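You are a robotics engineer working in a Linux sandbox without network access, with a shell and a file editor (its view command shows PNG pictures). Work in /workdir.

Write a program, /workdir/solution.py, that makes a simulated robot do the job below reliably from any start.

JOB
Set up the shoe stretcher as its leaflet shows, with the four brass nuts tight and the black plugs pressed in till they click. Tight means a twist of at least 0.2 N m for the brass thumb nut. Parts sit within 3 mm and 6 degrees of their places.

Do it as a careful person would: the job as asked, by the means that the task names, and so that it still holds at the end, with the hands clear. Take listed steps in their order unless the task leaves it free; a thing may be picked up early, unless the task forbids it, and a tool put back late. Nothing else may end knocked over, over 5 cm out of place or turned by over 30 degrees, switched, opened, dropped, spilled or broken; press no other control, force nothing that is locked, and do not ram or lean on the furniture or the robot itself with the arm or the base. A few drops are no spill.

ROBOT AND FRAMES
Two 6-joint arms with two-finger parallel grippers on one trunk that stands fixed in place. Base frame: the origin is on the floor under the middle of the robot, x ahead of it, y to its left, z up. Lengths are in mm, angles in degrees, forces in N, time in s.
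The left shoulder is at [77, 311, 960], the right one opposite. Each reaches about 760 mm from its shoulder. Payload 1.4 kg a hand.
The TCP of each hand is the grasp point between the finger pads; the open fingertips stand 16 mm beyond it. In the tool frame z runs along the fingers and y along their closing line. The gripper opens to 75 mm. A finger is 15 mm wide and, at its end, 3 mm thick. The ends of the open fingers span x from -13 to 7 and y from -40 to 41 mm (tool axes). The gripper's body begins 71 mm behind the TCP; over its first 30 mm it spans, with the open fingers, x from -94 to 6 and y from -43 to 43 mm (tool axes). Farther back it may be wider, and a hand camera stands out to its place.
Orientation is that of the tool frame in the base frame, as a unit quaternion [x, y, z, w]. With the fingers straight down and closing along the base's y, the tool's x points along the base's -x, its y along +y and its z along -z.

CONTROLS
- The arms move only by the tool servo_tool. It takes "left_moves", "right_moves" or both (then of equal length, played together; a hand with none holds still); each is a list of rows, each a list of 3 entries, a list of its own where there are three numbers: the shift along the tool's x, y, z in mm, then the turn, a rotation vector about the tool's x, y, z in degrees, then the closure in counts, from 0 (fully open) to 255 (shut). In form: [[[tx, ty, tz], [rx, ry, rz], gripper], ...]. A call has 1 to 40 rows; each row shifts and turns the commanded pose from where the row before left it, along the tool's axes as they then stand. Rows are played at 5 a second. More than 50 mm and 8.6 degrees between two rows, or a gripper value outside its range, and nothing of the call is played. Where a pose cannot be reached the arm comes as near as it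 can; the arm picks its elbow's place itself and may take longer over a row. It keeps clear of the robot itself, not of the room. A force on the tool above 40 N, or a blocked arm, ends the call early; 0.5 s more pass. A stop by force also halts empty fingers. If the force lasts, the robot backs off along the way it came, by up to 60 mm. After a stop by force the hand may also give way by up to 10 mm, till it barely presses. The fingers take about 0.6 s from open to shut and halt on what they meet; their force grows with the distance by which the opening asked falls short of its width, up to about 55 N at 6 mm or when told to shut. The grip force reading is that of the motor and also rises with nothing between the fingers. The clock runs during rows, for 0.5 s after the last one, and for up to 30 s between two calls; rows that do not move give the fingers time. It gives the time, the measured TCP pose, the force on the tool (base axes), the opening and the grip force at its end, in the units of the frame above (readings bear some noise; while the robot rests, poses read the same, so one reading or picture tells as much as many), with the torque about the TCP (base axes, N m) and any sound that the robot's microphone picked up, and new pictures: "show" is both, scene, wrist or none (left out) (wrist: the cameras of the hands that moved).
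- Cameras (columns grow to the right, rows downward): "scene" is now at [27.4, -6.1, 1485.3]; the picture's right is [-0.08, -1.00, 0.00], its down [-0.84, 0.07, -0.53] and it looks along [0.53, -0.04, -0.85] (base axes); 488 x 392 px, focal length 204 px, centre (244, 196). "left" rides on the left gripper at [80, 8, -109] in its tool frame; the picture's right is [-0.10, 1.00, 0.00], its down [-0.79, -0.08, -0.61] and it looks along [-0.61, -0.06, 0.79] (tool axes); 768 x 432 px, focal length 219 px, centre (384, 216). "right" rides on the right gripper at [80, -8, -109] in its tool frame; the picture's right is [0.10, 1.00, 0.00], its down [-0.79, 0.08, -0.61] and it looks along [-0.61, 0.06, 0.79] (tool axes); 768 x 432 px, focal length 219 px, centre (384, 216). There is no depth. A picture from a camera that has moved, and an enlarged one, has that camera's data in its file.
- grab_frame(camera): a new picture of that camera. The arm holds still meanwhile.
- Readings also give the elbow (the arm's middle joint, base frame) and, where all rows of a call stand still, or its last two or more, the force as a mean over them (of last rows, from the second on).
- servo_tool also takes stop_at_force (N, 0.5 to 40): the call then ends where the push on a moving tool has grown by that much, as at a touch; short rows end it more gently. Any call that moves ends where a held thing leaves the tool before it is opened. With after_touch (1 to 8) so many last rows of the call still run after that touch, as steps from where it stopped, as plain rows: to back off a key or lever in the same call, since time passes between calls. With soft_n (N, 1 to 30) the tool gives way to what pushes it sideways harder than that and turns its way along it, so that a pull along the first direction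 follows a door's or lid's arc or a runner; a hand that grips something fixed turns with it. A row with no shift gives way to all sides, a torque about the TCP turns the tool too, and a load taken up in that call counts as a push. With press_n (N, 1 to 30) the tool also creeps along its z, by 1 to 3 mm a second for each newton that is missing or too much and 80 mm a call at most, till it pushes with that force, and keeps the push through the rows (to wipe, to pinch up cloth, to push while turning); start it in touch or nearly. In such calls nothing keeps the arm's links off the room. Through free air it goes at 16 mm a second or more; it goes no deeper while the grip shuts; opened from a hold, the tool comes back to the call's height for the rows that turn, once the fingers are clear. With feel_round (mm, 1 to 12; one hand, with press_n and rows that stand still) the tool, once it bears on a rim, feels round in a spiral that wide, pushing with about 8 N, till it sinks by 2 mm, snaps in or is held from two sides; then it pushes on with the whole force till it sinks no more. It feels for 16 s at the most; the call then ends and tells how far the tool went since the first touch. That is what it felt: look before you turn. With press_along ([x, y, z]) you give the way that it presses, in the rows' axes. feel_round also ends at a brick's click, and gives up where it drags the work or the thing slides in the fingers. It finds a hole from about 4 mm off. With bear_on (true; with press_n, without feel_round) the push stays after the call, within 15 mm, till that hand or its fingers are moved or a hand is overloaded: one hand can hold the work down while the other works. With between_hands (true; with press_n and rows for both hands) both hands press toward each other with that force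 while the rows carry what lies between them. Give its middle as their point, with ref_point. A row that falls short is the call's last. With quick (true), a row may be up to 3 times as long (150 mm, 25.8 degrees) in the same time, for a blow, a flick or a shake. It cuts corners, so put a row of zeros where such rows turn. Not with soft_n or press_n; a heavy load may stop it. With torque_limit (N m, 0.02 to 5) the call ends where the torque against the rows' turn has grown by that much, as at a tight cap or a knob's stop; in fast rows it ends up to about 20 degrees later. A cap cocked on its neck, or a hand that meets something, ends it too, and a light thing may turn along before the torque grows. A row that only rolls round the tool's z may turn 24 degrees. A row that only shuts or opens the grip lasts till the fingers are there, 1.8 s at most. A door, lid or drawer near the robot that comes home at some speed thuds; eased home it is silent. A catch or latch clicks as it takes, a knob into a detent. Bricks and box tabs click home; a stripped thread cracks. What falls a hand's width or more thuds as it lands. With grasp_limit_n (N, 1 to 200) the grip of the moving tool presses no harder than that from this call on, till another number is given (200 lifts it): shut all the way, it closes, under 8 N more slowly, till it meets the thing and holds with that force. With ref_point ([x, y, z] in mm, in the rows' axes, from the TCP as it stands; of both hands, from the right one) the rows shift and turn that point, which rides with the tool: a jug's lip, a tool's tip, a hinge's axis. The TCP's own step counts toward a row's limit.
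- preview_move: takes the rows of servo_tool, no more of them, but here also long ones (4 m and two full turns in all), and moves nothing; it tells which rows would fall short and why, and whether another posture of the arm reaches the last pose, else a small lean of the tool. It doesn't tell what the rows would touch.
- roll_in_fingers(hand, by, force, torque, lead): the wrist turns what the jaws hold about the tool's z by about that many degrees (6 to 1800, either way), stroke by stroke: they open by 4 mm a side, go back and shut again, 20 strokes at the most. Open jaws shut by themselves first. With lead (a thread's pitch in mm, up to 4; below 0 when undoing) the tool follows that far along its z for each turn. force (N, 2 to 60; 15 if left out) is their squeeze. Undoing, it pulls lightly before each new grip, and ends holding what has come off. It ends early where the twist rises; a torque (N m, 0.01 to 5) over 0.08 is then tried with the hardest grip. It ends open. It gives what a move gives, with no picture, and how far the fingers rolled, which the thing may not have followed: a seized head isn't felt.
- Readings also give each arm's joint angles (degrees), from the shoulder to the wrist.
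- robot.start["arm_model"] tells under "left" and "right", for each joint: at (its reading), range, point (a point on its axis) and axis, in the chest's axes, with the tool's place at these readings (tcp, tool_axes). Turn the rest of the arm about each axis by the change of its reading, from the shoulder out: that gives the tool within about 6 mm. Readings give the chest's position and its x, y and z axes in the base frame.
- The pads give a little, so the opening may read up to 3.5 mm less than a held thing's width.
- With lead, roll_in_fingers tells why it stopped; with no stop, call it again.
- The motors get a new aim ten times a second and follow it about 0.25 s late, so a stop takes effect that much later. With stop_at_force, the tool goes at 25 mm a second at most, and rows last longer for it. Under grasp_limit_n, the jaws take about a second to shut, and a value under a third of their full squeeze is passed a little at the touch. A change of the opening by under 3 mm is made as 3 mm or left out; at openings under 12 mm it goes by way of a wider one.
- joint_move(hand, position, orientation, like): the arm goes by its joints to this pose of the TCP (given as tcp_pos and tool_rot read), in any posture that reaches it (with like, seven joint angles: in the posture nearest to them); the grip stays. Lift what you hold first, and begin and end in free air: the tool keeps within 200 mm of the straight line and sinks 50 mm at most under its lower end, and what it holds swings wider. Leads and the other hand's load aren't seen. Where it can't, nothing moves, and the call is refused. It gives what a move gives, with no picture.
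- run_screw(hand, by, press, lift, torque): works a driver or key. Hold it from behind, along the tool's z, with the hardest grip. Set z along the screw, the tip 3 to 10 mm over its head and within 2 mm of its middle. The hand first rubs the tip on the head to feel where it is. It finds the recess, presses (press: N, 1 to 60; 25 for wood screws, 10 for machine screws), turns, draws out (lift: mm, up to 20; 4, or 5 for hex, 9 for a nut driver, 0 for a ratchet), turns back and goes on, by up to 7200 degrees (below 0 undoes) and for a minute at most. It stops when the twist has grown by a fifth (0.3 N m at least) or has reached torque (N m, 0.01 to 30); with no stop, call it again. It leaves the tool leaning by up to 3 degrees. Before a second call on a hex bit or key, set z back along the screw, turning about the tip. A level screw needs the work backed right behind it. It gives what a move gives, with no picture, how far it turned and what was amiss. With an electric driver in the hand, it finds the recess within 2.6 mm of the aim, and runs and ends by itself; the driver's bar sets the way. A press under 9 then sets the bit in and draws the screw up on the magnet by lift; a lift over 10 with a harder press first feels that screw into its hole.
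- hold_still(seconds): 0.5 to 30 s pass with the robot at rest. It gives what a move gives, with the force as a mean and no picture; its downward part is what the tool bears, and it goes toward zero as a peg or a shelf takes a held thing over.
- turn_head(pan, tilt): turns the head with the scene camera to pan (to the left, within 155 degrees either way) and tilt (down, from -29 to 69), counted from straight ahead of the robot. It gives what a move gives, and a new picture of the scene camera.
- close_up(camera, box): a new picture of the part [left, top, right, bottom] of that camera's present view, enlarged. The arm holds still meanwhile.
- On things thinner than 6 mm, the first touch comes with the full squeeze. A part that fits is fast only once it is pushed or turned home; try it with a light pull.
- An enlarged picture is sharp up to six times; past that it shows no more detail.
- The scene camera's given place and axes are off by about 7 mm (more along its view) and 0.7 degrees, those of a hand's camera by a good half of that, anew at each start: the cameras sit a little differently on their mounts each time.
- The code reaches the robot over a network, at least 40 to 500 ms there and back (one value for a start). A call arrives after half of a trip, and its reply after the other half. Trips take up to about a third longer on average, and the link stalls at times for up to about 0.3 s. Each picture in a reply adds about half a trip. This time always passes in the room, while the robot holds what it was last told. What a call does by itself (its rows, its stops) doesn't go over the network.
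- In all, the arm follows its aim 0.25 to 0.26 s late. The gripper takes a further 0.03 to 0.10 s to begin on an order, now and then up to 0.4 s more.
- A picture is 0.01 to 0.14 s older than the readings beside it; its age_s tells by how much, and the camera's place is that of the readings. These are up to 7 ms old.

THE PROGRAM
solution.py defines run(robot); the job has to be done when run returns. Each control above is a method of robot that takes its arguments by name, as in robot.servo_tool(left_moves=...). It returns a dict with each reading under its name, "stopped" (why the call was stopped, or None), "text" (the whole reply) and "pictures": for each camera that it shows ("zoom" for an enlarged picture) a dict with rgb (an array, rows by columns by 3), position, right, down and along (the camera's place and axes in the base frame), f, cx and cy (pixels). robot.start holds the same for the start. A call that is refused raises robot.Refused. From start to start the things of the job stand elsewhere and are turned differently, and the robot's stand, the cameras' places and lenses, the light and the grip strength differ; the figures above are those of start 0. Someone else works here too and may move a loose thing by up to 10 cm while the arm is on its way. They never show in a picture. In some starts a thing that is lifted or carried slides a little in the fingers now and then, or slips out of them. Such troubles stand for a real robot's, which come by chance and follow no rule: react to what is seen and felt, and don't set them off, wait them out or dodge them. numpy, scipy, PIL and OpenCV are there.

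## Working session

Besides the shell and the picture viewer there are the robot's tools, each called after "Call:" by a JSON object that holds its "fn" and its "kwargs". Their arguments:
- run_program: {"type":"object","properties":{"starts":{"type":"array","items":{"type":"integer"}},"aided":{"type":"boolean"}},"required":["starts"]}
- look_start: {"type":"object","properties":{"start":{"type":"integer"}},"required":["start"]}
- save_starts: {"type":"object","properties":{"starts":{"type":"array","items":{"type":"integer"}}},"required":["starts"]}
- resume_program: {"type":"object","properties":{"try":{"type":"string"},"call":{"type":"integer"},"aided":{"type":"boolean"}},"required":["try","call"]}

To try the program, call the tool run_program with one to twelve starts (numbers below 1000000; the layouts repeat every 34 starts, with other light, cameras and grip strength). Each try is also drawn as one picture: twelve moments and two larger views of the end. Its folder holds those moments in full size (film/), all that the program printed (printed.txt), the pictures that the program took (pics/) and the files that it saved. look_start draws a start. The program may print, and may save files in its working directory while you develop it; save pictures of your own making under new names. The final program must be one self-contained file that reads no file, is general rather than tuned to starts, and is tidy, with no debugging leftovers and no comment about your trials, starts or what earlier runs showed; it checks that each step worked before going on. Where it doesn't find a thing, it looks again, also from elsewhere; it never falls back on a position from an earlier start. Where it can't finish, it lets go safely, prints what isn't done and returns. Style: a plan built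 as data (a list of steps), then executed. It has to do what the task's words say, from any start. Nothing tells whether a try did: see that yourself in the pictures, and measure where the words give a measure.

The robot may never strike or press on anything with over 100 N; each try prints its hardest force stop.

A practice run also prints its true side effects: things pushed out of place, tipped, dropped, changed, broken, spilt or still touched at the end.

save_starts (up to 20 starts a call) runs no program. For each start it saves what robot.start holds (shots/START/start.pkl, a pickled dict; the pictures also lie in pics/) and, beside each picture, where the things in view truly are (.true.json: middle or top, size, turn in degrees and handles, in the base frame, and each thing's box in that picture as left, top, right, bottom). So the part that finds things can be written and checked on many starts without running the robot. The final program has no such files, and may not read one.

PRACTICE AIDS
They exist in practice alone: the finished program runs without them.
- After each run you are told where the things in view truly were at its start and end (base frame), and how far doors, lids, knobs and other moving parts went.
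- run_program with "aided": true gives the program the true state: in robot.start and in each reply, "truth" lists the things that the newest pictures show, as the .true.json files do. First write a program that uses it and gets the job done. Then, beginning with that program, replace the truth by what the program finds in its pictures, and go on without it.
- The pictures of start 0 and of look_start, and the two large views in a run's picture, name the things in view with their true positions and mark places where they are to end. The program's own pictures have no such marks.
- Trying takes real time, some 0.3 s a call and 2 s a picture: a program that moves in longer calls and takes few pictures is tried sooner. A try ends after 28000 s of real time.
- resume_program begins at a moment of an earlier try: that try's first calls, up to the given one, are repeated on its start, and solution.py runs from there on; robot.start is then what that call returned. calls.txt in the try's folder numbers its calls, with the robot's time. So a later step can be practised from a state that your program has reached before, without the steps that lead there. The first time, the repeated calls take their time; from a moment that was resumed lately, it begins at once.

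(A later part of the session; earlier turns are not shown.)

Call:
{"fn": "run_program", "kwargs": {"starts": [0,2,3,4,5,6,7,8,10]}}

```text
start 0: the program ran to its end; ended at 28 s after 15 calls; force stops 0; side effects: none; picture: runs/026_start0/film.png
truly, at the start (base frame, mm): left outer toe half middle [616.0, 264.0, 753.0], turned -90.0 degrees; left inner toe half middle [627.0, 164.0, 753.0], turned -91.0 degrees; spreader wedge middle [702.0, 347.0, 753.0], turned 163.0 degrees; instep block middle [586.0, 365.0, 750.0], turned -16.0 degrees; heel riser middle [483.0, 220.0, 746.0], turned -94.0 degrees; heel block middle [347.0, 375.0, 757.0], turned 3.0 degrees; right outer toe half middle [690.0, -279.0, 753.0], turned -88.0 degrees; right inner toe half middle [621.0, -177.0, 753.0], turned -96.0 degrees; spreader wedge middle [481.0, -284.0, 753.0], turned 18.0 degrees; instep block middle [553.0, -285.0, 750.0], turned 8.0 degrees; heel riser middle [387.0, -185.0, 746.0], turned 106.0 degrees; heel block middle [401.0, -303.0, 757.0], turned -90.0 degrees; pressure plug middle [331.0, 269.0, 749.0], turned 94.0 degrees; pressure plug middle [514.0, 396.0, 749.0], turned 61.0 degrees; brass thumb nut middle [460.0, 119.0, 747.0], turned 109.0 degrees; brass thumb nut middle [342.0, 6.0, 747.0], turned 72.0 degrees
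truly, at the end (base frame, mm): left inner toe half middle [627.0, 164.0, 753.0], turned -91.0 degrees; spreader wedge middle [702.0, 347.0, 753.0], turned 163.0 degrees; instep block middle [586.0, 365.0, 750.0], turned -16.0 degrees; heel riser middle [483.0, 220.0, 746.0], turned -94.0 degrees; heel block middle [347.0, 375.0, 757.0], turned 3.0 degrees; right outer toe half middle [690.0, -279.0, 753.0], turned -88.0 degrees; right inner toe half middle [621.0, -177.0, 753.0], turned -96.0 degrees; spreader wedge middle [481.0, -284.0, 753.0], turned 18.0 degrees; instep block middle [553.0, -285.0, 750.0], turned 8.0 degrees; heel riser middle [387.0, -185.0, 746.0], turned 106.0 degrees; heel block middle [401.0, -303.0, 757.0], turned -90.0 degrees; pressure plug middle [331.0, 269.0, 749.0], turned 94.0 degrees; pressure plug middle [514.0, 396.0, 749.0], turned 61.0 degrees; brass thumb nut middle [460.0, 119.0, 747.0], turned 109.0 degrees; brass thumb nut middle [342.0, 6.0, 747.0], turned 72.0 degrees; pressure plug middle [337.0, -412.0, 749.0], turned -147.0 degrees

start 2: the program ran to its end; ended at 26 s after 15 calls; force stops 0; side effects: none; picture: runs/026_start2/film.png
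truly, at the start (base frame, mm): left outer toe half middle [535.0, 233.0, 753.0], turned -89.0 degrees; left inner toe half middle [582.0, 159.0, 753.0], turned -97.0 degrees; spreader wedge middle [302.0, 270.0, 753.0], turned -174.0 degrees; instep block middle [533.0, 378.0, 750.0], turned 14.0 degrees; heel riser middle [308.0, 161.0, 746.0], turned -106.0 degrees; heel block middle [244.0, 420.0, 757.0], turned 8.0 degrees; right outer toe half middle [524.0, -296.0, 753.0], turned -73.0 degrees; right inner toe half middle [495.0, -177.0, 753.0], turned -82.0 degrees; spreader wedge middle [297.0, -423.0, 753.0], turned 78.0 degrees; instep block middle [581.0, -391.0, 750.0], turned 91.0 degrees; heel riser middle [315.0, -189.0, 746.0], turned 83.0 degrees; heel block middle [322.0, -299.0, 757.0], turned 15.0 degrees; pressure plug middle [675.0, 273.0, 749.0], turned 25.0 degrees; pressure plug middle [478.0, 301.0, 749.0], turned 37.0 degrees; brass thumb nut middle [254.0, -30.0, 747.0], turned 27.0 degrees; brass thumb nut middle [463.0, 361.0, 747.0], turned 55.0 degrees
truly, at the end (base frame, mm): left outer toe half middle [535.0, 233.0, 753.0], turned -89.0 degrees; left inner toe half middle [582.0, 159.0, 753.0], turned -97.0 degrees; spreader wedge middle [302.0, 270.0, 753.0], turned -174.0 degrees; instep block middle [533.0, 378.0, 750.0], turned 14.0 degrees; heel riser middle [308.0, 161.0, 746.0], turned -106.0 degrees; heel block middle [244.0, 420.0, 757.0], turned 8.0 degrees; right outer toe half middle [524.0, -296.0, 753.0], turned -73.0 degrees; right inner toe half middle [495.0, -177.0, 753.0], turned -82.0 degrees; spreader wedge middle [297.0, -423.0, 753.0], turned 78.0 degrees; instep block middle [581.0, -391.0, 750.0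], turned 91.0 degrees; heel riser middle [315.0, -189.0, 746.0], turned 83.0 degrees; heel block middle [322.0, -299.0, 757.0], turned 15.0 degrees; pressure plug middle [675.0, 273.0, 749.0], turned 25.0 degrees; brass thumb nut middle [254.0, -30.0, 747.0], turned 27.0 degrees; brass thumb nut middle [463.0, 361.0, 747.0], turned 55.0 degrees; pressure plug middle [413.0, -380.0, 749.0], turned -167.0 degrees

start 3: the program ran to its end; ended at 26 s after 13 calls; force stops 0; side effects: none; picture: runs/026_start3/film.png
truly, at the start (base frame, mm): left outer toe half middle [462.0, 230.0, 753.0], turned -97.0 degrees; left inner toe half middle [440.0, 148.0, 753.0], turned -88.0 degrees; spreader wedge middle [201.0, 284.0, 753.0], turned -59.0 degrees; instep block middle [393.0, 369.0, 750.0], turned -4.0 degrees; heel riser middle [201.0, 176.0, 746.0], turned -146.0 degrees; heel block middle [310.0, 243.0, 757.0], turned 59.0 degrees; right outer toe half middle [443.0, -274.0, 753.0], turned -92.0 degrees; right inner toe half middle [448.0, -208.0, 753.0], turned -90.0 degrees; spreader wedge middle [194.0, -368.0, 753.0], turned -72.0 degrees; instep block middle [403.0, -389.0, 750.0], turned -74.0 degrees; heel riser middle [267.0, -192.0, 746.0], turned 31.0 degrees; heel block middle [245.0, -292.0, 757.0], turned -92.0 degrees; pressure plug middle [279.0, 400.0, 749.0], turned 119.0 degrees; pressure plug middle [591.0, 429.0, 749.0], turned 96.0 degrees; brass thumb nut middle [199.0, -69.0, 747.0], turned 143.0 degrees; brass thumb nut middle [499.0, 298.0, 747.0], turned -44.0 degrees
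truly, at the end (base frame, mm): left outer toe half middle [462.0, 230.0, 753.0], turned -97.0 degrees; left inner toe half middle [440.0, 148.0, 753.0], turned -88.0 degrees; spreader wedge middle [201.0, 284.0, 753.0], turned -59.0 degrees; instep block middle [393.0, 369.0, 750.0], turned -4.0 degrees; heel riser middle [201.0, 176.0, 746.0], turned -146.0 degrees; heel block middle [310.0, 243.0, 757.0], turned 59.0 degrees; right outer toe half middle [443.0, -274.0, 753.0], turned -92.0 degrees; right inner toe half middle [448.0, -208.0, 753.0], turned -90.0 degrees; spreader wedge middle [194.0, -368.0, 753.0], turned -72.0 degrees; instep block middle [403.0, -389.0, 750.0], turned -74.0 degrees; heel riser middle [267.0, -192.0, 746.0], turned 31.0 degrees; heel block middle [245.0, -292.0, 757.0], turned -92.0 degrees; pressure plug middle [279.0, 400.0, 749.0], turned 119.0 degrees; pressure plug middle [591.0, 429.0, 749.0], turned 96.0 degrees; brass thumb nut middle [199.0, -69.0, 747.0], turned 143.0 degrees; pressure plug middle [387.0, -327.0, 749.0], turned -92.0 degrees

start 4: the program ran to its end; ended at 26 s after 15 calls; force stops 0; side effects: none; picture: runs/026_start4/film.png
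truly, at the start (base frame, mm): left outer toe half middle [541.0, 377.0, 753.0], turned -79.0 degrees; left inner toe half middle [574.0, 235.0, 753.0], turned -80.0 degrees; spreader wedge middle [658.0, 438.0, 753.0], turned -55.0 degrees; instep block middle [289.0, 376.0, 750.0], turned -128.0 degrees; heel riser middle [385.0, 251.0, 746.0], turned 169.0 degrees; heel block middle [406.0, 367.0, 757.0], turned -98.0 degrees; right outer toe half middle [544.0, -184.0, 753.0], turned -90.0 degrees; right inner toe half middle [580.0, -120.0, 753.0], turned -88.0 degrees; spreader wedge middle [589.0, -273.0, 753.0], turned 10.0 degrees; instep block middle [740.0, -284.0, 750.0], turned 160.0 degrees; heel riser middle [431.0, -96.0, 746.0], turned -102.0 degrees; heel block middle [407.0, -202.0, 757.0], turned -80.0 degrees; pressure plug middle [589.0, 459.0, 749.0], turned -144.0 degrees; pressure plug middle [605.0, 514.0, 749.0], turned 6.0 degrees; brass thumb nut middle [454.0, 504.0, 747.0], turned 147.0 degrees; brass thumb nut middle [327.0, 506.0, 747.0], turned 128.0 degrees
truly, at the end (base frame, mm): left outer toe half middle [541.0, 377.0, 753.0], turned -79.0 degrees; left inner toe half middle [574.0, 235.0, 753.0], turned -80.0 degrees; instep block middle [289.0, 376.0, 750.0], turned -128.0 degrees; heel riser middle [385.0, 251.0, 746.0], turned 169.0 degrees; heel block middle [406.0, 367.0, 757.0], turned -98.0 degrees; right outer toe half middle [544.0, -184.0, 753.0], turned -90.0 degrees; right inner toe half middle [580.0, -120.0, 753.0], turned -88.0 degrees; spreader wedge middle [589.0, -273.0, 753.0], turned 10.0 degrees; instep block middle [740.0, -284.0, 750.0], turned 160.0 degrees; heel riser middle [431.0, -96.0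, 746.0], turned -102.0 degrees; heel block middle [407.0, -202.0, 757.0], turned -80.0 degrees; pressure plug middle [605.0, 514.0, 749.0], turned 6.0 degrees; brass thumb nut middle [454.0, 504.0, 747.0], turned 147.0 degrees; brass thumb nut middle [327.0, 506.0, 747.0], turned 128.0 degrees; pressure plug middle [462.0, -332.0, 749.0], turned -146.0 degrees; pressure plug middle [306.0, 80.0, 749.0], turned -29.0 degrees

start 5: the program ran to its end; ended at 26 s after 13 calls; force stops 0; side effects: none; picture: runs/026_start5/film.png
truly, at the start (base frame, mm): left outer toe half middle [547.0, 230.0, 753.0], turned -87.0 degrees; left inner toe half middle [535.0, 135.0, 753.0], turned -88.0 degrees; spreader wedge middle [562.0, 357.0, 753.0], turned -97.0 degrees; instep block middle [653.0, 340.0, 750.0], turned -170.0 degrees; heel riser middle [398.0, 145.0, 746.0], turned -72.0 degrees; heel block middle [374.0, 252.0, 757.0], turned -3.0 degrees; right outer toe half middle [543.0, -325.0, 753.0], turned -86.0 degrees; right inner toe half middle [553.0, -215.0, 753.0], turned -97.0 degrees; spreader wedge middle [705.0, -258.0, 753.0], turned -61.0 degrees; instep block middle [684.0, -388.0, 750.0], turned 39.0 degrees; heel riser middle [413.0, -203.0, 746.0], turned -85.0 degrees; heel block middle [340.0, -290.0, 757.0], turned -98.0 degrees; pressure plug middle [292.0, 293.0, 749.0], turned 108.0 degrees; pressure plug middle [571.0, 299.0, 749.0], turned -149.0 degrees; brass thumb nut middle [296.0, 153.0, 747.0], turned 109.0 degrees; brass thumb nut middle [311.0, 349.0, 747.0], turned 111.0 degrees
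truly, at the end (base frame, mm): left outer toe half middle [547.0, 230.0, 753.0], turned -87.0 degrees; left inner toe half middle [535.0, 135.0, 753.0], turned -88.0 degrees; spreader wedge middle [562.0, 357.0, 753.0], turned -97.0 degrees; heel riser middle [398.0, 145.0, 746.0], turned -72.0 degrees; heel block middle [374.0, 252.0, 757.0], turned -3.0 degrees; right outer toe half middle [543.0, -325.0, 753.0], turned -86.0 degrees; right inner toe half middle [553.0, -215.0, 753.0], turned -97.0 degrees; instep block middle [684.0, -388.0, 750.0], turned 39.0 degrees; heel riser middle [413.0, -203.0, 746.0], turned -85.0 degrees; heel block middle [340.0, -290.0, 757.0], turned -98.0 degrees; pressure plug middle [292.0, 293.0, 749.0], turned 108.0 degrees; brass thumb nut middle [296.0, 153.0, 747.0], turned 109.0 degrees; brass thumb nut middle [311.0, 349.0, 747.0], turned 111.0 degrees; pressure plug middle [389.0, -422.0, 749.0], turned 173.0 degrees; pressure plug middle [307.0, -392.0, 749.0], turned -150.0 degrees; brass thumb nut middle [303.0, -102.0, 747.0], turned -90.0 degrees

start 6: the program ran to its end; ended at 24 s after 13 calls; force stops 0; side effects: none; picture: runs/026_start6/film.png
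truly, at the start (base frame, mm): left outer toe half middle [509.0, 317.0, 753.0], turned -98.0 degrees; left inner toe half middle [529.0, 210.0, 753.0], turned -108.0 degrees; spreader wedge middle [703.0, 261.0, 753.0], turned 46.0 degrees; instep block middle [583.0, 426.0, 750.0], turned 147.0 degrees; heel riser middle [348.0, 219.0, 746.0], turned -108.0 degrees; heel block middle [352.0, 311.0, 757.0], turned -106.0 degrees; right outer toe half middle [483.0, -227.0, 753.0], turned -91.0 degrees; right inner toe half middle [492.0, -128.0, 753.0], turned -95.0 degrees; spreader wedge middle [262.0, -129.0, 753.0], turned 32.0 degrees; instep block middle [574.0, -346.0, 750.0], turned -139.0 degrees; heel riser middle [353.0, -138.0, 746.0], turned -77.0 degrees; heel block middle [348.0, -233.0, 757.0], turned -92.0 degrees; pressure plug middle [263.0, 423.0, 749.0], turned -1.0 degrees; pressure plug middle [264.0, 108.0, 749.0], turned 120.0 degrees; brass thumb nut middle [262.0, 167.0, 747.0], turned 129.0 degrees; brass thumb nut middle [260.0, 51.0, 747.0], turned -170.0 degrees
truly, at the end (base frame, mm): left outer toe half middle [509.0, 317.0, 753.0], turned -98.0 degrees; left inner toe half middle [529.0, 210.0, 753.0], turned -108.0 degrees; spreader wedge middle [703.0, 261.0, 753.0], turned 46.0 degrees; instep block middle [583.0, 426.0, 750.0], turned 147.0 degrees; heel riser middle [348.0, 219.0, 746.0], turned -108.0 degrees; heel block middle [352.0, 311.0, 757.0], turned -106.0 degrees; right outer toe half middle [483.0, -227.0, 753.0], turned -91.0 degrees; right inner toe half middle [492.0, -128.0, 753.0], turned -95.0 degrees; spreader wedge middle [262.0, -129.0, 753.0], turned 32.0 degrees; instep block middle [574.0,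 -346.0, 750.0], turned -139.0 degrees; heel riser middle [353.0, -138.0, 746.0], turned -77.0 degrees; heel block middle [348.0, -233.0, 757.0], turned -92.0 degrees; pressure plug middle [263.0, 423.0, 749.0], turned -1.0 degrees; pressure plug middle [264.0, 108.0, 749.0], turned 120.0 degrees; brass thumb nut middle [262.0, 167.0, 747.0], turned 129.0 degrees; brass thumb nut middle [260.0, 51.0, 747.0], turned -170.0 degrees

start 7: the program ran to its end; ended at 25 s after 15 calls; force stops 0; side effects: none; picture: runs/026_start7/film.png
truly, at the start (base frame, mm): left outer toe half middle [448.0, 246.0, 753.0], turned -103.0 degrees; left inner toe half middle [442.0, 140.0, 753.0], turned -94.0 degrees; spreader wedge middle [373.0, 400.0, 753.0], turned -6.0 degrees; instep block middle [484.0, 376.0, 750.0], turned -162.0 degrees; heel riser middle [286.0, 141.0, 746.0], turned -97.0 degrees; heel block middle [194.0, 226.0, 757.0], turned 2.0 degrees; right outer toe half middle [446.0, -263.0, 753.0], turned -99.0 degrees; right inner toe half middle [444.0, -177.0, 753.0], turned -82.0 degrees; spreader wedge middle [606.0, -311.0, 753.0], turned -27.0 degrees; instep block middle [512.0, -376.0, 750.0], turned -83.0 degrees; heel riser middle [295.0, -188.0, 746.0], turned -91.0 degrees; heel block middle [311.0, -308.0, 757.0], turned -84.0 degrees; pressure plug middle [608.0, 346.0, 749.0], turned 42.0 degrees; pressure plug middle [245.0, 397.0, 749.0], turned -87.0 degrees; brass thumb nut middle [196.0, -115.0, 747.0], turned 177.0 degrees; brass thumb nut middle [189.0, 151.0, 747.0], turned 21.0 degrees
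truly, at the end (base frame, mm): left outer toe half middle [448.0, 246.0, 753.0], turned -103.0 degrees; left inner toe half middle [442.0, 140.0, 753.0], turned -94.0 degrees; spreader wedge middle [373.0, 400.0, 753.0], turned -6.0 degrees; instep block middle [484.0, 376.0, 750.0], turned -162.0 degrees; heel riser middle [286.0, 141.0, 746.0], turned -97.0 degrees; heel block middle [194.0, 226.0, 757.0], turned 2.0 degrees; right outer toe half middle [446.0, -263.0, 753.0], turned -99.0 degrees; right inner toe half middle [444.0, -177.0, 753.0], turned -82.0 degrees; spreader wedge middle [606.0, -311.0, 753.0], turned -27.0 degrees; instep block middle [512.0, -376.0, 750.0], turned -83.0 degrees; heel riser middle [295.0, -188.0, 746.0], turned -91.0 degrees; heel block middle [311.0, -308.0, 757.0], turned -84.0 degrees; pressure plug middle [245.0, 397.0, 749.0], turned -87.0 degrees; brass thumb nut middle [196.0, -115.0, 747.0], turned 177.0 degrees; brass thumb nut middle [189.0, 151.0, 747.0], turned 21.0 degrees; pressure plug middle [314.0, -431.0, 749.0], turned -157.0 degrees

start 8: the program ran to its end; ended at 25 s after 15 calls; force stops 0; side effects: none; picture: runs/026_start8/film.png
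truly, at the start (base frame, mm): left outer toe half middle [577.0, 221.0, 753.0], turned -77.0 degrees; left inner toe half middle [630.0, 120.0, 753.0], turned -97.0 degrees; spreader wedge middle [407.0, 204.0, 753.0], turned 96.0 degrees; instep block middle [640.0, 322.0, 750.0], turned 166.0 degrees; heel riser middle [479.0, 106.0, 746.0], turned 141.0 degrees; heel block middle [340.0, 101.0, 757.0], turned -157.0 degrees; right outer toe half middle [597.0, -358.0, 753.0], turned -80.0 degrees; right inner toe half middle [598.0, -258.0, 753.0], turned -90.0 degrees; spreader wedge middle [465.0, -230.0, 753.0], turned -32.0 degrees; instep block middle [747.0, -438.0, 750.0], turned 56.0 degrees; heel riser middle [347.0, -449.0, 746.0], turned 179.0 degrees; heel block middle [437.0, -330.0, 757.0], turned -66.0 degrees; pressure plug middle [336.0, 16.0, 749.0], turned -135.0 degrees; brass thumb nut middle [346.0, -30.0, 747.0], turned 155.0 degrees; brass thumb nut middle [342.0, 334.0, 747.0], turned -118.0 degrees; pressure plug middle [337.0, -292.0, 749.0], turned 102.0 degrees
truly, at the end (base frame, mm): spreader wedge middle [407.0, 204.0, 753.0], turned 96.0 degrees; instep block middle [640.0, 322.0, 750.0], turned 166.0 degrees; heel riser middle [479.0, 106.0, 746.0], turned 141.0 degrees; heel block middle [340.0, 101.0, 757.0], turned -157.0 degrees; right outer toe half middle [597.0, -358.0, 753.0], turned -80.0 degrees; right inner toe half middle [598.0, -258.0, 753.0], turned -90.0 degrees; spreader wedge middle [465.0, -230.0, 753.0], turned -32.0 degrees; instep block middle [747.0, -438.0, 750.0], turned 56.0 degrees; heel riser middle [347.0, -449.0, 746.0], turned 179.0 degrees; heel block middle [437.0, -330.0, 757.0], turned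 -66.0 degrees; pressure plug middle [336.0, 16.0, 749.0], turned -135.0 degrees; brass thumb nut middle [346.0, -30.0, 747.0], turned 155.0 degrees; brass thumb nut middle [342.0, 334.0, 747.0], turned -118.0 degrees; pressure plug middle [337.0, -292.0, 749.0], turned 102.0 degrees; pressure plug middle [538.0, -460.0, 749.0], turned 11.0 degrees; brass thumb nut middle [357.0, -106.0, 747.0], turned -148.0 degrees

start 10: the program ran to its end; ended at 24 s after 15 calls; force stops 0; side effects: none; picture: runs/026_start10/film.png
truly, at the start (base frame, mm): left outer toe half middle [535.0, 318.0, 753.0], turned -73.0 degrees; left inner toe half middle [555.0, 231.0, 753.0], turned -90.0 degrees; spreader wedge middle [694.0, 300.0, 753.0], turned 11.0 degrees; instep block middle [725.0, 441.0, 750.0], turned -95.0 degrees; heel riser middle [394.0, 265.0, 746.0], turned 101.0 degrees; heel block middle [396.0, 365.0, 757.0], turned -94.0 degrees; right outer toe half middle [542.0, -181.0, 753.0], turned -86.0 degrees; right inner toe half middle [555.0, -107.0, 753.0], turned -88.0 degrees; spreader wedge middle [293.0, -262.0, 753.0], turned -84.0 degrees; instep block middle [596.0, -275.0, 750.0], turned 101.0 degrees; heel riser middle [415.0, -129.0, 746.0], turned -172.0 degrees; heel block middle [317.0, -189.0, 757.0], turned -114.0 degrees; pressure plug middle [563.0, 398.0, 749.0], turned -157.0 degrees; pressure plug middle [377.0, 478.0, 749.0], turned 179.0 degrees; brass thumb nut middle [307.0, 554.0, 747.0], turned 128.0 degrees; brass thumb nut middle [324.0, 336.0, 747.0], turned -168.0 degrees
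truly, at the end (base frame, mm): left outer toe half middle [535.0, 318.0, 753.0], turned -73.0 degrees; left inner toe half middle [555.0, 231.0, 753.0], turned -90.0 degrees; spreader wedge middle [694.0, 300.0, 753.0], turned 11.0 degrees; heel riser middle [394.0, 265.0, 746.0], turned 101.0 degrees; heel block middle [396.0, 365.0, 757.0], turned -94.0 degrees; right outer toe half middle [542.0, -181.0, 753.0], turned -86.0 degrees; right inner toe half middle [555.0, -107.0, 753.0], turned -88.0 degrees; spreader wedge middle [293.0, -262.0, 753.0], turned -84.0 degrees; instep block middle [596.0, -275.0, 750.0], turned 101.0 degrees; heel riser middle [415.0, -129.0, 746.0], turned -172.0 degrees; heel block middle [317.0, -189.0, 757.0], turned -114.0 degrees; pressure plug middle [563.0, 398.0, 749.0], turned -157.0 degrees; pressure plug middle [377.0, 478.0, 749.0], turned 179.0 degrees; brass thumb nut middle [307.0, 554.0, 747.0], turned 128.0 degrees; brass thumb nut middle [324.0, 336.0, 747.0], turned -168.0 degrees; pressure plug middle [730.0, -286.0, 749.0], turned -143.0 degrees
```

Call:
{"fn": "run_program", "kwargs": {"starts": [11,12,13,14,15,16,17,18,19]}}

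```text
start 11: the program ran to its end; ended at 29 s after 15 calls; force stops 0; side effects: none; picture: runs/027_start11/film.png
truly, at the start (base frame, mm): left outer toe half middle [556.0, 181.0, 753.0], turned -77.0 degrees; left inner toe half middle [561.0, 84.0, 753.0], turned -87.0 degrees; spreader wedge middle [324.0, 328.0, 753.0], turned 88.0 degrees; instep block middle [606.0, 342.0, 750.0], turned 10.0 degrees; heel riser middle [415.0, 157.0, 746.0], turned -89.0 degrees; heel block middle [323.0, 93.0, 757.0], turned 79.0 degrees; right outer toe half middle [539.0, -325.0, 753.0], turned -91.0 degrees; right inner toe half middle [559.0, -219.0, 753.0], turned -93.0 degrees; spreader wedge middle [271.0, -405.0, 753.0], turned 139.0 degrees; instep block middle [568.0, -412.0, 750.0], turned -101.0 degrees; heel riser middle [379.0, -231.0, 746.0], turned -103.0 degrees; heel block middle [406.0, -343.0, 757.0], turned -76.0 degrees; pressure plug middle [549.0, 273.0, 749.0], turned 147.0 degrees; pressure plug middle [466.0, 254.0, 749.0], turned -30.0 degrees; brass thumb nut middle [286.0, -66.0, 747.0], turned -177.0 degrees; brass thumb nut middle [309.0, 204.0, 747.0], turned 1.0 degrees
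truly, at the end (base frame, mm): left outer toe half middle [556.0, 181.0, 753.0], turned -77.0 degrees; left inner toe half middle [561.0, 84.0, 753.0], turned -87.0 degrees; spreader wedge middle [324.0, 328.0, 753.0], turned 88.0 degrees; heel riser middle [415.0, 157.0, 746.0], turned -89.0 degrees; heel block middle [323.0, 93.0, 757.0], turned 79.0 degrees; right outer toe half middle [539.0, -325.0, 753.0], turned -91.0 degrees; right inner toe half middle [559.0, -219.0, 753.0], turned -93.0 degrees; spreader wedge middle [271.0, -405.0, 753.0], turned 139.0 degrees; instep block middle [568.0, -412.0, 750.0], turned -101.0 degrees; heel riser middle [379.0, -231.0, 746.0], turned -103.0 degrees; heel block middle [406.0, -343.0, 757.0], turned -76.0 degrees; pressure plug middle [466.0, 254.0, 749.0], turned -30.0 degrees; brass thumb nut middle [286.0, -66.0, 747.0], turned -177.0 degrees; brass thumb nut middle [309.0, 204.0, 747.0], turned 1.0 degrees; pressure plug middle [643.0, -285.0, 749.0], turned -35.0 degrees; brass thumb nut middle [301.0, -170.0, 747.0], turned 28.0 degrees

start 12: the program ran to its end; ended at 23 s after 13 calls; force stops 0; side effects: none; picture: runs/027_start12/film.png
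truly, at the start (base frame, mm): left outer toe half middle [610.0, 278.0, 753.0], turned -70.0 degrees; left inner toe half middle [579.0, 186.0, 753.0], turned -88.0 degrees; spreader wedge middle [755.0, 434.0, 753.0], turned -108.0 degrees; instep block middle [673.0, 410.0, 750.0], turned -94.0 degrees; heel riser middle [349.0, 185.0, 746.0], turned 8.0 degrees; heel block middle [407.0, 298.0, 757.0], turned -95.0 degrees; right outer toe half middle [597.0, -205.0, 753.0], turned -90.0 degrees; right inner toe half middle [602.0, -123.0, 753.0], turned -99.0 degrees; spreader wedge middle [540.0, -330.0, 753.0], turned -155.0 degrees; instep block middle [755.0, -267.0, 750.0], turned 165.0 degrees; heel riser middle [423.0, -130.0, 746.0], turned -106.0 degrees; heel block middle [454.0, -232.0, 757.0], turned -91.0 degrees; pressure plug middle [437.0, 164.0, 749.0], turned -121.0 degrees; pressure plug middle [494.0, 314.0, 749.0], turned 58.0 degrees; brass thumb nut middle [330.0, 339.0, 747.0], turned 130.0 degrees; brass thumb nut middle [532.0, 424.0, 747.0], turned 14.0 degrees
truly, at the end (base frame, mm): left outer toe half middle [610.0, 278.0, 753.0], turned -70.0 degrees; left inner toe half middle [579.0, 186.0, 753.0], turned -88.0 degrees; heel riser middle [349.0, 185.0, 746.0], turned 8.0 degrees; heel block middle [407.0, 298.0, 757.0], turned -95.0 degrees; right outer toe half middle [597.0, -205.0, 753.0], turned -90.0 degrees; right inner toe half middle [602.0, -123.0, 753.0], turned -99.0 degrees; spreader wedge middle [540.0, -330.0, 753.0], turned -155.0 degrees; heel riser middle [423.0, -130.0, 746.0], turned -106.0 degrees; heel block middle [454.0, -232.0, 757.0], turned -91.0 degrees; pressure plug middle [437.0, 164.0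, 749.0], turned -121.0 degrees; brass thumb nut middle [330.0, 339.0, 747.0], turned 130.0 degrees; brass thumb nut middle [532.0, 424.0, 747.0], turned 14.0 degrees; pressure plug middle [363.0, 80.0, 749.0], turned -178.0 degrees; brass thumb nut middle [478.0, -370.0, 747.0], turned 160.0 degrees; brass thumb nut middle [346.0, -191.0, 747.0], turned 69.0 degrees

start 13: the program ran to its end; ended at 26 s after 13 calls; force stops 0; side effects: none; picture: runs/027_start13/film.png
truly, at the start (base frame, mm): left outer toe half middle [594.0, 294.0, 753.0], turned -90.0 degrees; left inner toe half middle [588.0, 216.0, 753.0], turned -85.0 degrees; spreader wedge middle [583.0, 369.0, 753.0], turned -158.0 degrees; instep block middle [734.0, 395.0, 750.0], turned -56.0 degrees; heel riser middle [446.0, 212.0, 746.0], turned -93.0 degrees; heel block middle [448.0, 299.0, 757.0], turned -86.0 degrees; right outer toe half middle [583.0, -252.0, 753.0], turned -104.0 degrees; right inner toe half middle [600.0, -122.0, 753.0], turned -85.0 degrees; spreader wedge middle [474.0, -165.0, 753.0], turned 30.0 degrees; instep block middle [644.0, -355.0, 750.0], turned -15.0 degrees; heel riser middle [341.0, -104.0, 746.0], turned 90.0 degrees; heel block middle [349.0, -199.0, 757.0], turned -112.0 degrees; pressure plug middle [361.0, 269.0, 749.0], turned 94.0 degrees; pressure plug middle [349.0, 140.0, 749.0], turned -82.0 degrees; brass thumb nut middle [575.0, 451.0, 747.0], turned -31.0 degrees; brass thumb nut middle [345.0, 423.0, 747.0], turned -82.0 degrees
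truly, at the end (base frame, mm): left outer toe half middle [594.0, 294.0, 753.0], turned -90.0 degrees; left inner toe half middle [588.0, 216.0, 753.0], turned -85.0 degrees; heel riser middle [446.0, 212.0, 746.0], turned -93.0 degrees; heel block middle [448.0, 299.0, 757.0], turned -86.0 degrees; right outer toe half middle [583.0, -252.0, 753.0], turned -104.0 degrees; right inner toe half middle [600.0, -122.0, 753.0], turned -85.0 degrees; spreader wedge middle [474.0, -165.0, 753.0], turned 30.0 degrees; instep block middle [644.0, -355.0, 750.0], turned -15.0 degrees; heel riser middle [341.0, -104.0, 746.0], turned 90.0 degrees; heel block middle [349.0, -199.0, 757.0], turned -112.0 degrees; pressure plug middle [361.0, 269.0, 749.0], turned 94.0 degrees; pressure plug middle [349.0, 140.0, 749.0], turned -82.0 degrees; brass thumb nut middle [575.0, 451.0, 747.0], turned -31.0 degrees; brass thumb nut middle [345.0, 423.0, 747.0], turned -82.0 degrees; pressure plug middle [786.0, -279.0, 749.0], turned -96.0 degrees; pressure plug middle [334.0, -283.0, 749.0], turned -3.0 degrees

start 14: the program ran to its end; ended at 27 s after 15 calls; force stops 0; side effects: none; picture: runs/027_start14/film.png
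truly, at the start (base frame, mm): left outer toe half middle [451.0, 312.0, 753.0], turned -86.0 degrees; left inner toe half middle [420.0, 224.0, 753.0], turned -95.0 degrees; spreader wedge middle [309.0, 206.0, 753.0], turned 170.0 degrees; instep block middle [586.0, 373.0, 750.0], turned -81.0 degrees; heel riser middle [208.0, 192.0, 746.0], turned 162.0 degrees; heel block middle [313.0, 300.0, 757.0], turned -96.0 degrees; right outer toe half middle [444.0, -234.0, 753.0], turned -90.0 degrees; right inner toe half middle [442.0, -168.0, 753.0], turned -89.0 degrees; spreader wedge middle [260.0, -266.0, 753.0], turned -108.0 degrees; instep block middle [580.0, -323.0, 750.0], turned -3.0 degrees; heel riser middle [311.0, -165.0, 746.0], turned -11.0 degrees; heel block middle [214.0, -187.0, 757.0], turned -92.0 degrees; pressure plug middle [214.0, 310.0, 749.0], turned 118.0 degrees; pressure plug middle [515.0, 439.0, 749.0], turned 168.0 degrees; brass thumb nut middle [357.0, 453.0, 747.0], turned 36.0 degrees; brass thumb nut middle [202.0, 492.0, 747.0], turned 105.0 degrees
truly, at the end (base frame, mm): left outer toe half middle [451.0, 312.0, 753.0], turned -86.0 degrees; left inner toe half middle [420.0, 224.0, 753.0], turned -95.0 degrees; spreader wedge middle [309.0, 206.0, 753.0], turned 170.0 degrees; heel riser middle [208.0, 192.0, 746.0], turned 162.0 degrees; heel block middle [313.0, 300.0, 757.0], turned -96.0 degrees; right outer toe half middle [444.0, -234.0, 753.0], turned -90.0 degrees; right inner toe half middle [442.0, -168.0, 753.0], turned -89.0 degrees; spreader wedge middle [260.0, -266.0, 753.0], turned -108.0 degrees; instep block middle [580.0, -323.0, 750.0], turned -3.0 degrees; heel riser middle [311.0, -165.0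, 746.0], turned -11.0 degrees; heel block middle [214.0, -187.0, 757.0], turned -92.0 degrees; pressure plug middle [214.0, 310.0, 749.0], turned 118.0 degrees; pressure plug middle [515.0, 439.0, 749.0], turned 168.0 degrees; brass thumb nut middle [357.0, 453.0, 747.0], turned 36.0 degrees; pressure plug middle [327.0, -277.0, 749.0], turned 163.0 degrees; pressure plug middle [483.0, -297.0, 749.0], turned -150.0 degrees

start 15: the program ran to its end; ended at 29 s after 19 calls; force stops 0; side effects: none; picture: runs/027_start15/film.png
truly, at the start (base frame, mm): left outer toe half middle [531.0, 154.0, 753.0], turned -94.0 degrees; left inner toe half middle [530.0, 88.0, 753.0], turned -91.0 degrees; spreader wedge middle [282.0, 175.0, 753.0], turned 176.0 degrees; instep block middle [682.0, 224.0, 750.0], turned -54.0 degrees; heel riser middle [397.0, 91.0, 746.0], turned -87.0 degrees; heel block middle [283.0, 42.0, 757.0], turned -27.0 degrees; right outer toe half middle [588.0, -343.0, 753.0], turned -94.0 degrees; right inner toe half middle [538.0, -221.0, 753.0], turned -86.0 degrees; spreader wedge middle [291.0, -433.0, 753.0], turned 63.0 degrees; instep block middle [744.0, -390.0, 750.0], turned 6.0 degrees; heel riser middle [384.0, -250.0, 746.0], turned -122.0 degrees; heel block middle [410.0, -352.0, 757.0], turned -85.0 degrees; pressure plug middle [360.0, 164.0, 749.0], turned -177.0 degrees; pressure plug middle [509.0, 246.0, 749.0], turned 98.0 degrees; brass thumb nut middle [377.0, 216.0, 747.0], turned 104.0 degrees; brass thumb nut middle [311.0, 320.0, 747.0], turned 151.0 degrees
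truly, at the end (base frame, mm): left outer toe half middle [531.0, 154.0, 753.0], turned -94.0 degrees; left inner toe half middle [530.0, 88.0, 753.0], turned -91.0 degrees; spreader wedge middle [282.0, 175.0, 753.0], turned 176.0 degrees; heel riser middle [397.0, 91.0, 746.0], turned -87.0 degrees; heel block middle [283.0, 42.0, 757.0], turned -27.0 degrees; right outer toe half middle [588.0, -343.0, 753.0], turned -94.0 degrees; right inner toe half middle [538.0, -221.0, 753.0], turned -86.0 degrees; spreader wedge middle [291.0, -433.0, 753.0], turned 63.0 degrees; heel riser middle [384.0, -250.0, 746.0], turned -122.0 degrees; heel block middle [410.0, -352.0, 757.0], turned -85.0 degrees; pressure plug middle [360.0, 164.0, 749.0], turned -177.0 degrees; pressure plug middle [509.0, 246.0, 749.0], turned 98.0 degrees; brass thumb nut middle [377.0, 216.0, 747.0], turned 104.0 degrees; brass thumb nut middle [311.0, 320.0, 747.0], turned 151.0 degrees; pressure plug middle [339.0, -349.0, 749.0], turned -129.0 degrees; pressure plug middle [279.0, -195.0, 749.0], turned 113.0 degrees

start 16: the program ran to its end; ended at 35 s after 19 calls; force stops 0; side effects: none; picture: runs/027_start16/film.png
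truly, at the start (base frame, mm): left outer toe half middle [494.0, 294.0, 753.0], turned -90.0 degrees; left inner toe half middle [496.0, 222.0, 753.0], turned -86.0 degrees; spreader wedge middle [447.0, 383.0, 753.0], turned 84.0 degrees; instep block middle [598.0, 413.0, 750.0], turned -41.0 degrees; heel riser middle [357.0, 250.0, 746.0], turned -80.0 degrees; heel block middle [255.0, 223.0, 757.0], turned 77.0 degrees; right outer toe half middle [419.0, -256.0, 753.0], turned -100.0 degrees; right inner toe half middle [513.0, -151.0, 753.0], turned -98.0 degrees; spreader wedge middle [538.0, -294.0, 753.0], turned 67.0 degrees; instep block middle [645.0, -247.0, 750.0], turned 172.0 degrees; heel riser middle [352.0, -147.0, 746.0], turned -61.0 degrees; heel block middle [277.0, -246.0, 757.0], turned 104.0 degrees; pressure plug middle [273.0, 330.0, 749.0], turned 180.0 degrees; pressure plug middle [257.0, 104.0, 749.0], turned 61.0 degrees; brass thumb nut middle [459.0, 436.0, 747.0], turned -89.0 degrees; brass thumb nut middle [236.0, 444.0, 747.0], turned -143.0 degrees
truly, at the end (base frame, mm): left outer toe half middle [494.0, 294.0, 753.0], turned -90.0 degrees; left inner toe half middle [496.0, 222.0, 753.0], turned -86.0 degrees; spreader wedge middle [447.0, 383.0, 753.0], turned 84.0 degrees; instep block middle [598.0, 413.0, 750.0], turned -41.0 degrees; heel riser middle [357.0, 250.0, 746.0], turned -80.0 degrees; heel block middle [255.0, 223.0, 757.0], turned 77.0 degrees; right outer toe half middle [419.0, -256.0, 753.0], turned -100.0 degrees; right inner toe half middle [513.0, -151.0, 753.0], turned -98.0 degrees; spreader wedge middle [538.0, -294.0, 753.0], turned 67.0 degrees; instep block middle [645.0, -247.0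, 750.0], turned 172.0 degrees; heel riser middle [352.0, -147.0, 746.0], turned -61.0 degrees; heel block middle [277.0, -246.0, 757.0], turned 104.0 degrees; pressure plug middle [273.0, 330.0, 749.0], turned 180.0 degrees; pressure plug middle [257.0, 104.0, 749.0], turned 61.0 degrees; brass thumb nut middle [459.0, 436.0, 747.0], turned -89.0 degrees; brass thumb nut middle [236.0, 444.0, 747.0], turned -143.0 degrees

start 17: the program ran to its end; ended at 28 s after 19 calls; force stops 0; side effects: none; picture: runs/027_start17/film.png
truly, at the start (base frame, mm): left outer toe half middle [535.0, 201.0, 753.0], turned -93.0 degrees; left inner toe half middle [511.0, 79.0, 753.0], turned -100.0 degrees; spreader wedge middle [255.0, 362.0, 753.0], turned 4.0 degrees; instep block middle [589.0, 281.0, 750.0], turned 103.0 degrees; heel riser middle [358.0, 109.0, 746.0], turned -71.0 degrees; heel block middle [681.0, 241.0, 757.0], turned 16.0 degrees; right outer toe half middle [502.0, -338.0, 753.0], turned -91.0 degrees; right inner toe half middle [531.0, -241.0, 753.0], turned -65.0 degrees; spreader wedge middle [437.0, -416.0, 753.0], turned 76.0 degrees; instep block middle [547.0, -440.0, 750.0], turned 20.0 degrees; heel riser middle [361.0, -255.0, 746.0], turned -102.0 degrees; heel block middle [361.0, -347.0, 757.0], turned -95.0 degrees; pressure plug middle [276.0, 82.0, 749.0], turned 65.0 degrees; pressure plug middle [491.0, 274.0, 749.0], turned -123.0 degrees; brass thumb nut middle [244.0, -177.0, 747.0], turned 69.0 degrees; brass thumb nut middle [315.0, 187.0, 747.0], turned 161.0 degrees
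truly, at the end (base frame, mm): left outer toe half middle [535.0, 201.0, 753.0], turned -93.0 degrees; left inner toe half middle [511.0, 79.0, 753.0], turned -100.0 degrees; spreader wedge middle [255.0, 362.0, 753.0], turned 4.0 degrees; instep block middle [589.0, 281.0, 750.0], turned 103.0 degrees; heel riser middle [358.0, 109.0, 746.0], turned -71.0 degrees; heel block middle [681.0, 241.0, 757.0], turned 16.0 degrees; right outer toe half middle [502.0, -338.0, 753.0], turned -91.0 degrees; right inner toe half middle [531.0, -241.0, 753.0], turned -65.0 degrees; spreader wedge middle [437.0, -416.0, 753.0], turned 76.0 degrees; instep block middle [547.0, -440.0, 750.0], turned 20.0 degrees; heel riser middle [361.0, -255.0, 746.0], turned -102.0 degrees; heel block middle [361.0, -347.0, 757.0], turned -95.0 degrees; pressure plug middle [276.0, 82.0, 749.0], turned 65.0 degrees; brass thumb nut middle [244.0, -177.0, 747.0], turned 69.0 degrees; brass thumb nut middle [315.0, 187.0, 747.0], turned 161.0 degrees; pressure plug middle [252.0, -391.0, 749.0], turned 128.0 degrees

start 18: the program ran to its end; ended at 23 s after 15 calls; force stops 0; side effects: none; picture: runs/027_start18/film.png
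truly, at the start (base frame, mm): left outer toe half middle [485.0, 334.0, 753.0], turned -95.0 degrees; left inner toe half middle [447.0, 240.0, 753.0], turned -101.0 degrees; spreader wedge middle [660.0, 402.0, 753.0], turned -130.0 degrees; instep block middle [440.0, 452.0, 750.0], turned -27.0 degrees; heel riser middle [252.0, 250.0, 746.0], turned -84.0 degrees; heel block middle [250.0, 470.0, 757.0], turned 4.0 degrees; right outer toe half middle [513.0, -177.0, 753.0], turned -95.0 degrees; right inner toe half middle [486.0, -69.0, 753.0], turned -91.0 degrees; spreader wedge middle [469.0, -244.0, 753.0], turned -106.0 degrees; instep block middle [655.0, -230.0, 750.0], turned -68.0 degrees; heel riser middle [349.0, -115.0, 746.0], turned 178.0 degrees; heel block middle [348.0, -207.0, 757.0], turned -83.0 degrees; pressure plug middle [366.0, 351.0, 749.0], turned -16.0 degrees; pressure plug middle [536.0, 467.0, 749.0], turned -42.0 degrees; brass thumb nut middle [301.0, 356.0, 747.0], turned -15.0 degrees; brass thumb nut middle [328.0, 491.0, 747.0], turned -101.0 degrees
truly, at the end (base frame, mm): left outer toe half middle [485.0, 334.0, 753.0], turned -95.0 degrees; left inner toe half middle [447.0, 240.0, 753.0], turned -101.0 degrees; instep block middle [440.0, 452.0, 750.0], turned -27.0 degrees; heel riser middle [252.0, 250.0, 746.0], turned -84.0 degrees; heel block middle [250.0, 470.0, 757.0], turned 4.0 degrees; right outer toe half middle [513.0, -177.0, 753.0], turned -95.0 degrees; right inner toe half middle [486.0, -69.0, 753.0], turned -91.0 degrees; spreader wedge middle [469.0, -244.0, 753.0], turned -106.0 degrees; instep block middle [655.0, -230.0, 750.0], turned -68.0 degrees; heel riser middle [349.0, -115.0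, 746.0], turned 178.0 degrees; heel block middle [348.0, -207.0, 757.0], turned -83.0 degrees; pressure plug middle [366.0, 351.0, 749.0], turned -16.0 degrees; pressure plug middle [536.0, 467.0, 749.0], turned -42.0 degrees; brass thumb nut middle [301.0, 356.0, 747.0], turned -15.0 degrees; brass thumb nut middle [328.0, 491.0, 747.0], turned -101.0 degrees; pressure plug middle [250.0, -309.0, 749.0], turned -108.0 degrees

start 19: the program ran to its end; ended at 27 s after 19 calls; force stops 0; side effects: none; picture: runs/027_start19/film.png
truly, at the start (base frame, mm): left outer toe half middle [500.0, 191.0, 753.0], turned -91.0 degrees; left inner toe half middle [500.0, 118.0, 753.0], turned -97.0 degrees; spreader wedge middle [269.0, 345.0, 753.0], turned 65.0 degrees; instep block middle [667.0, 319.0, 750.0], turned -85.0 degrees; heel riser middle [359.0, 107.0, 746.0], turned 95.0 degrees; heel block middle [356.0, 197.0, 757.0], turned -83.0 degrees; right outer toe half middle [496.0, -295.0, 753.0], turned -87.0 degrees; right inner toe half middle [499.0, -228.0, 753.0], turned -92.0 degrees; spreader wedge middle [472.0, -389.0, 753.0], turned 96.0 degrees; instep block middle [646.0, -350.0, 750.0], turned 176.0 degrees; heel riser middle [341.0, -232.0, 746.0], turned -76.0 degrees; heel block middle [351.0, -347.0, 757.0], turned -82.0 degrees; pressure plug middle [231.0, 178.0, 749.0], turned 166.0 degrees; pressure plug middle [276.0, 236.0, 749.0], turned -172.0 degrees; brass thumb nut middle [256.0, 39.0, 747.0], turned -107.0 degrees; brass thumb nut middle [425.0, 290.0, 747.0], turned 32.0 degrees
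truly, at the end (base frame, mm): left outer toe half middle [500.0, 191.0, 753.0], turned -91.0 degrees; left inner toe half middle [500.0, 118.0, 753.0], turned -97.0 degrees; spreader wedge middle [269.0, 345.0, 753.0], turned 65.0 degrees; heel riser middle [359.0, 107.0, 746.0], turned 95.0 degrees; heel block middle [356.0, 197.0, 757.0], turned -83.0 degrees; right outer toe half middle [496.0, -295.0, 753.0], turned -87.0 degrees; right inner toe half middle [499.0, -228.0, 753.0], turned -92.0 degrees; spreader wedge middle [472.0, -389.0, 753.0], turned 96.0 degrees; instep block middle [646.0, -350.0, 750.0], turned 176.0 degrees; heel riser middle [341.0, -232.0, 746.0], turned -76.0 degrees; heel block middle [351.0, -347.0, 757.0], turned -82.0 degrees; pressure plug middle [231.0, 178.0, 749.0], turned 166.0 degrees; pressure plug middle [276.0, 236.0, 749.0], turned -172.0 degrees; brass thumb nut middle [256.0, 39.0, 747.0], turned -107.0 degrees; brass thumb nut middle [425.0, 290.0, 747.0], turned 32.0 degrees; pressure plug middle [246.0, -60.0, 749.0], turned -147.0 degrees
```

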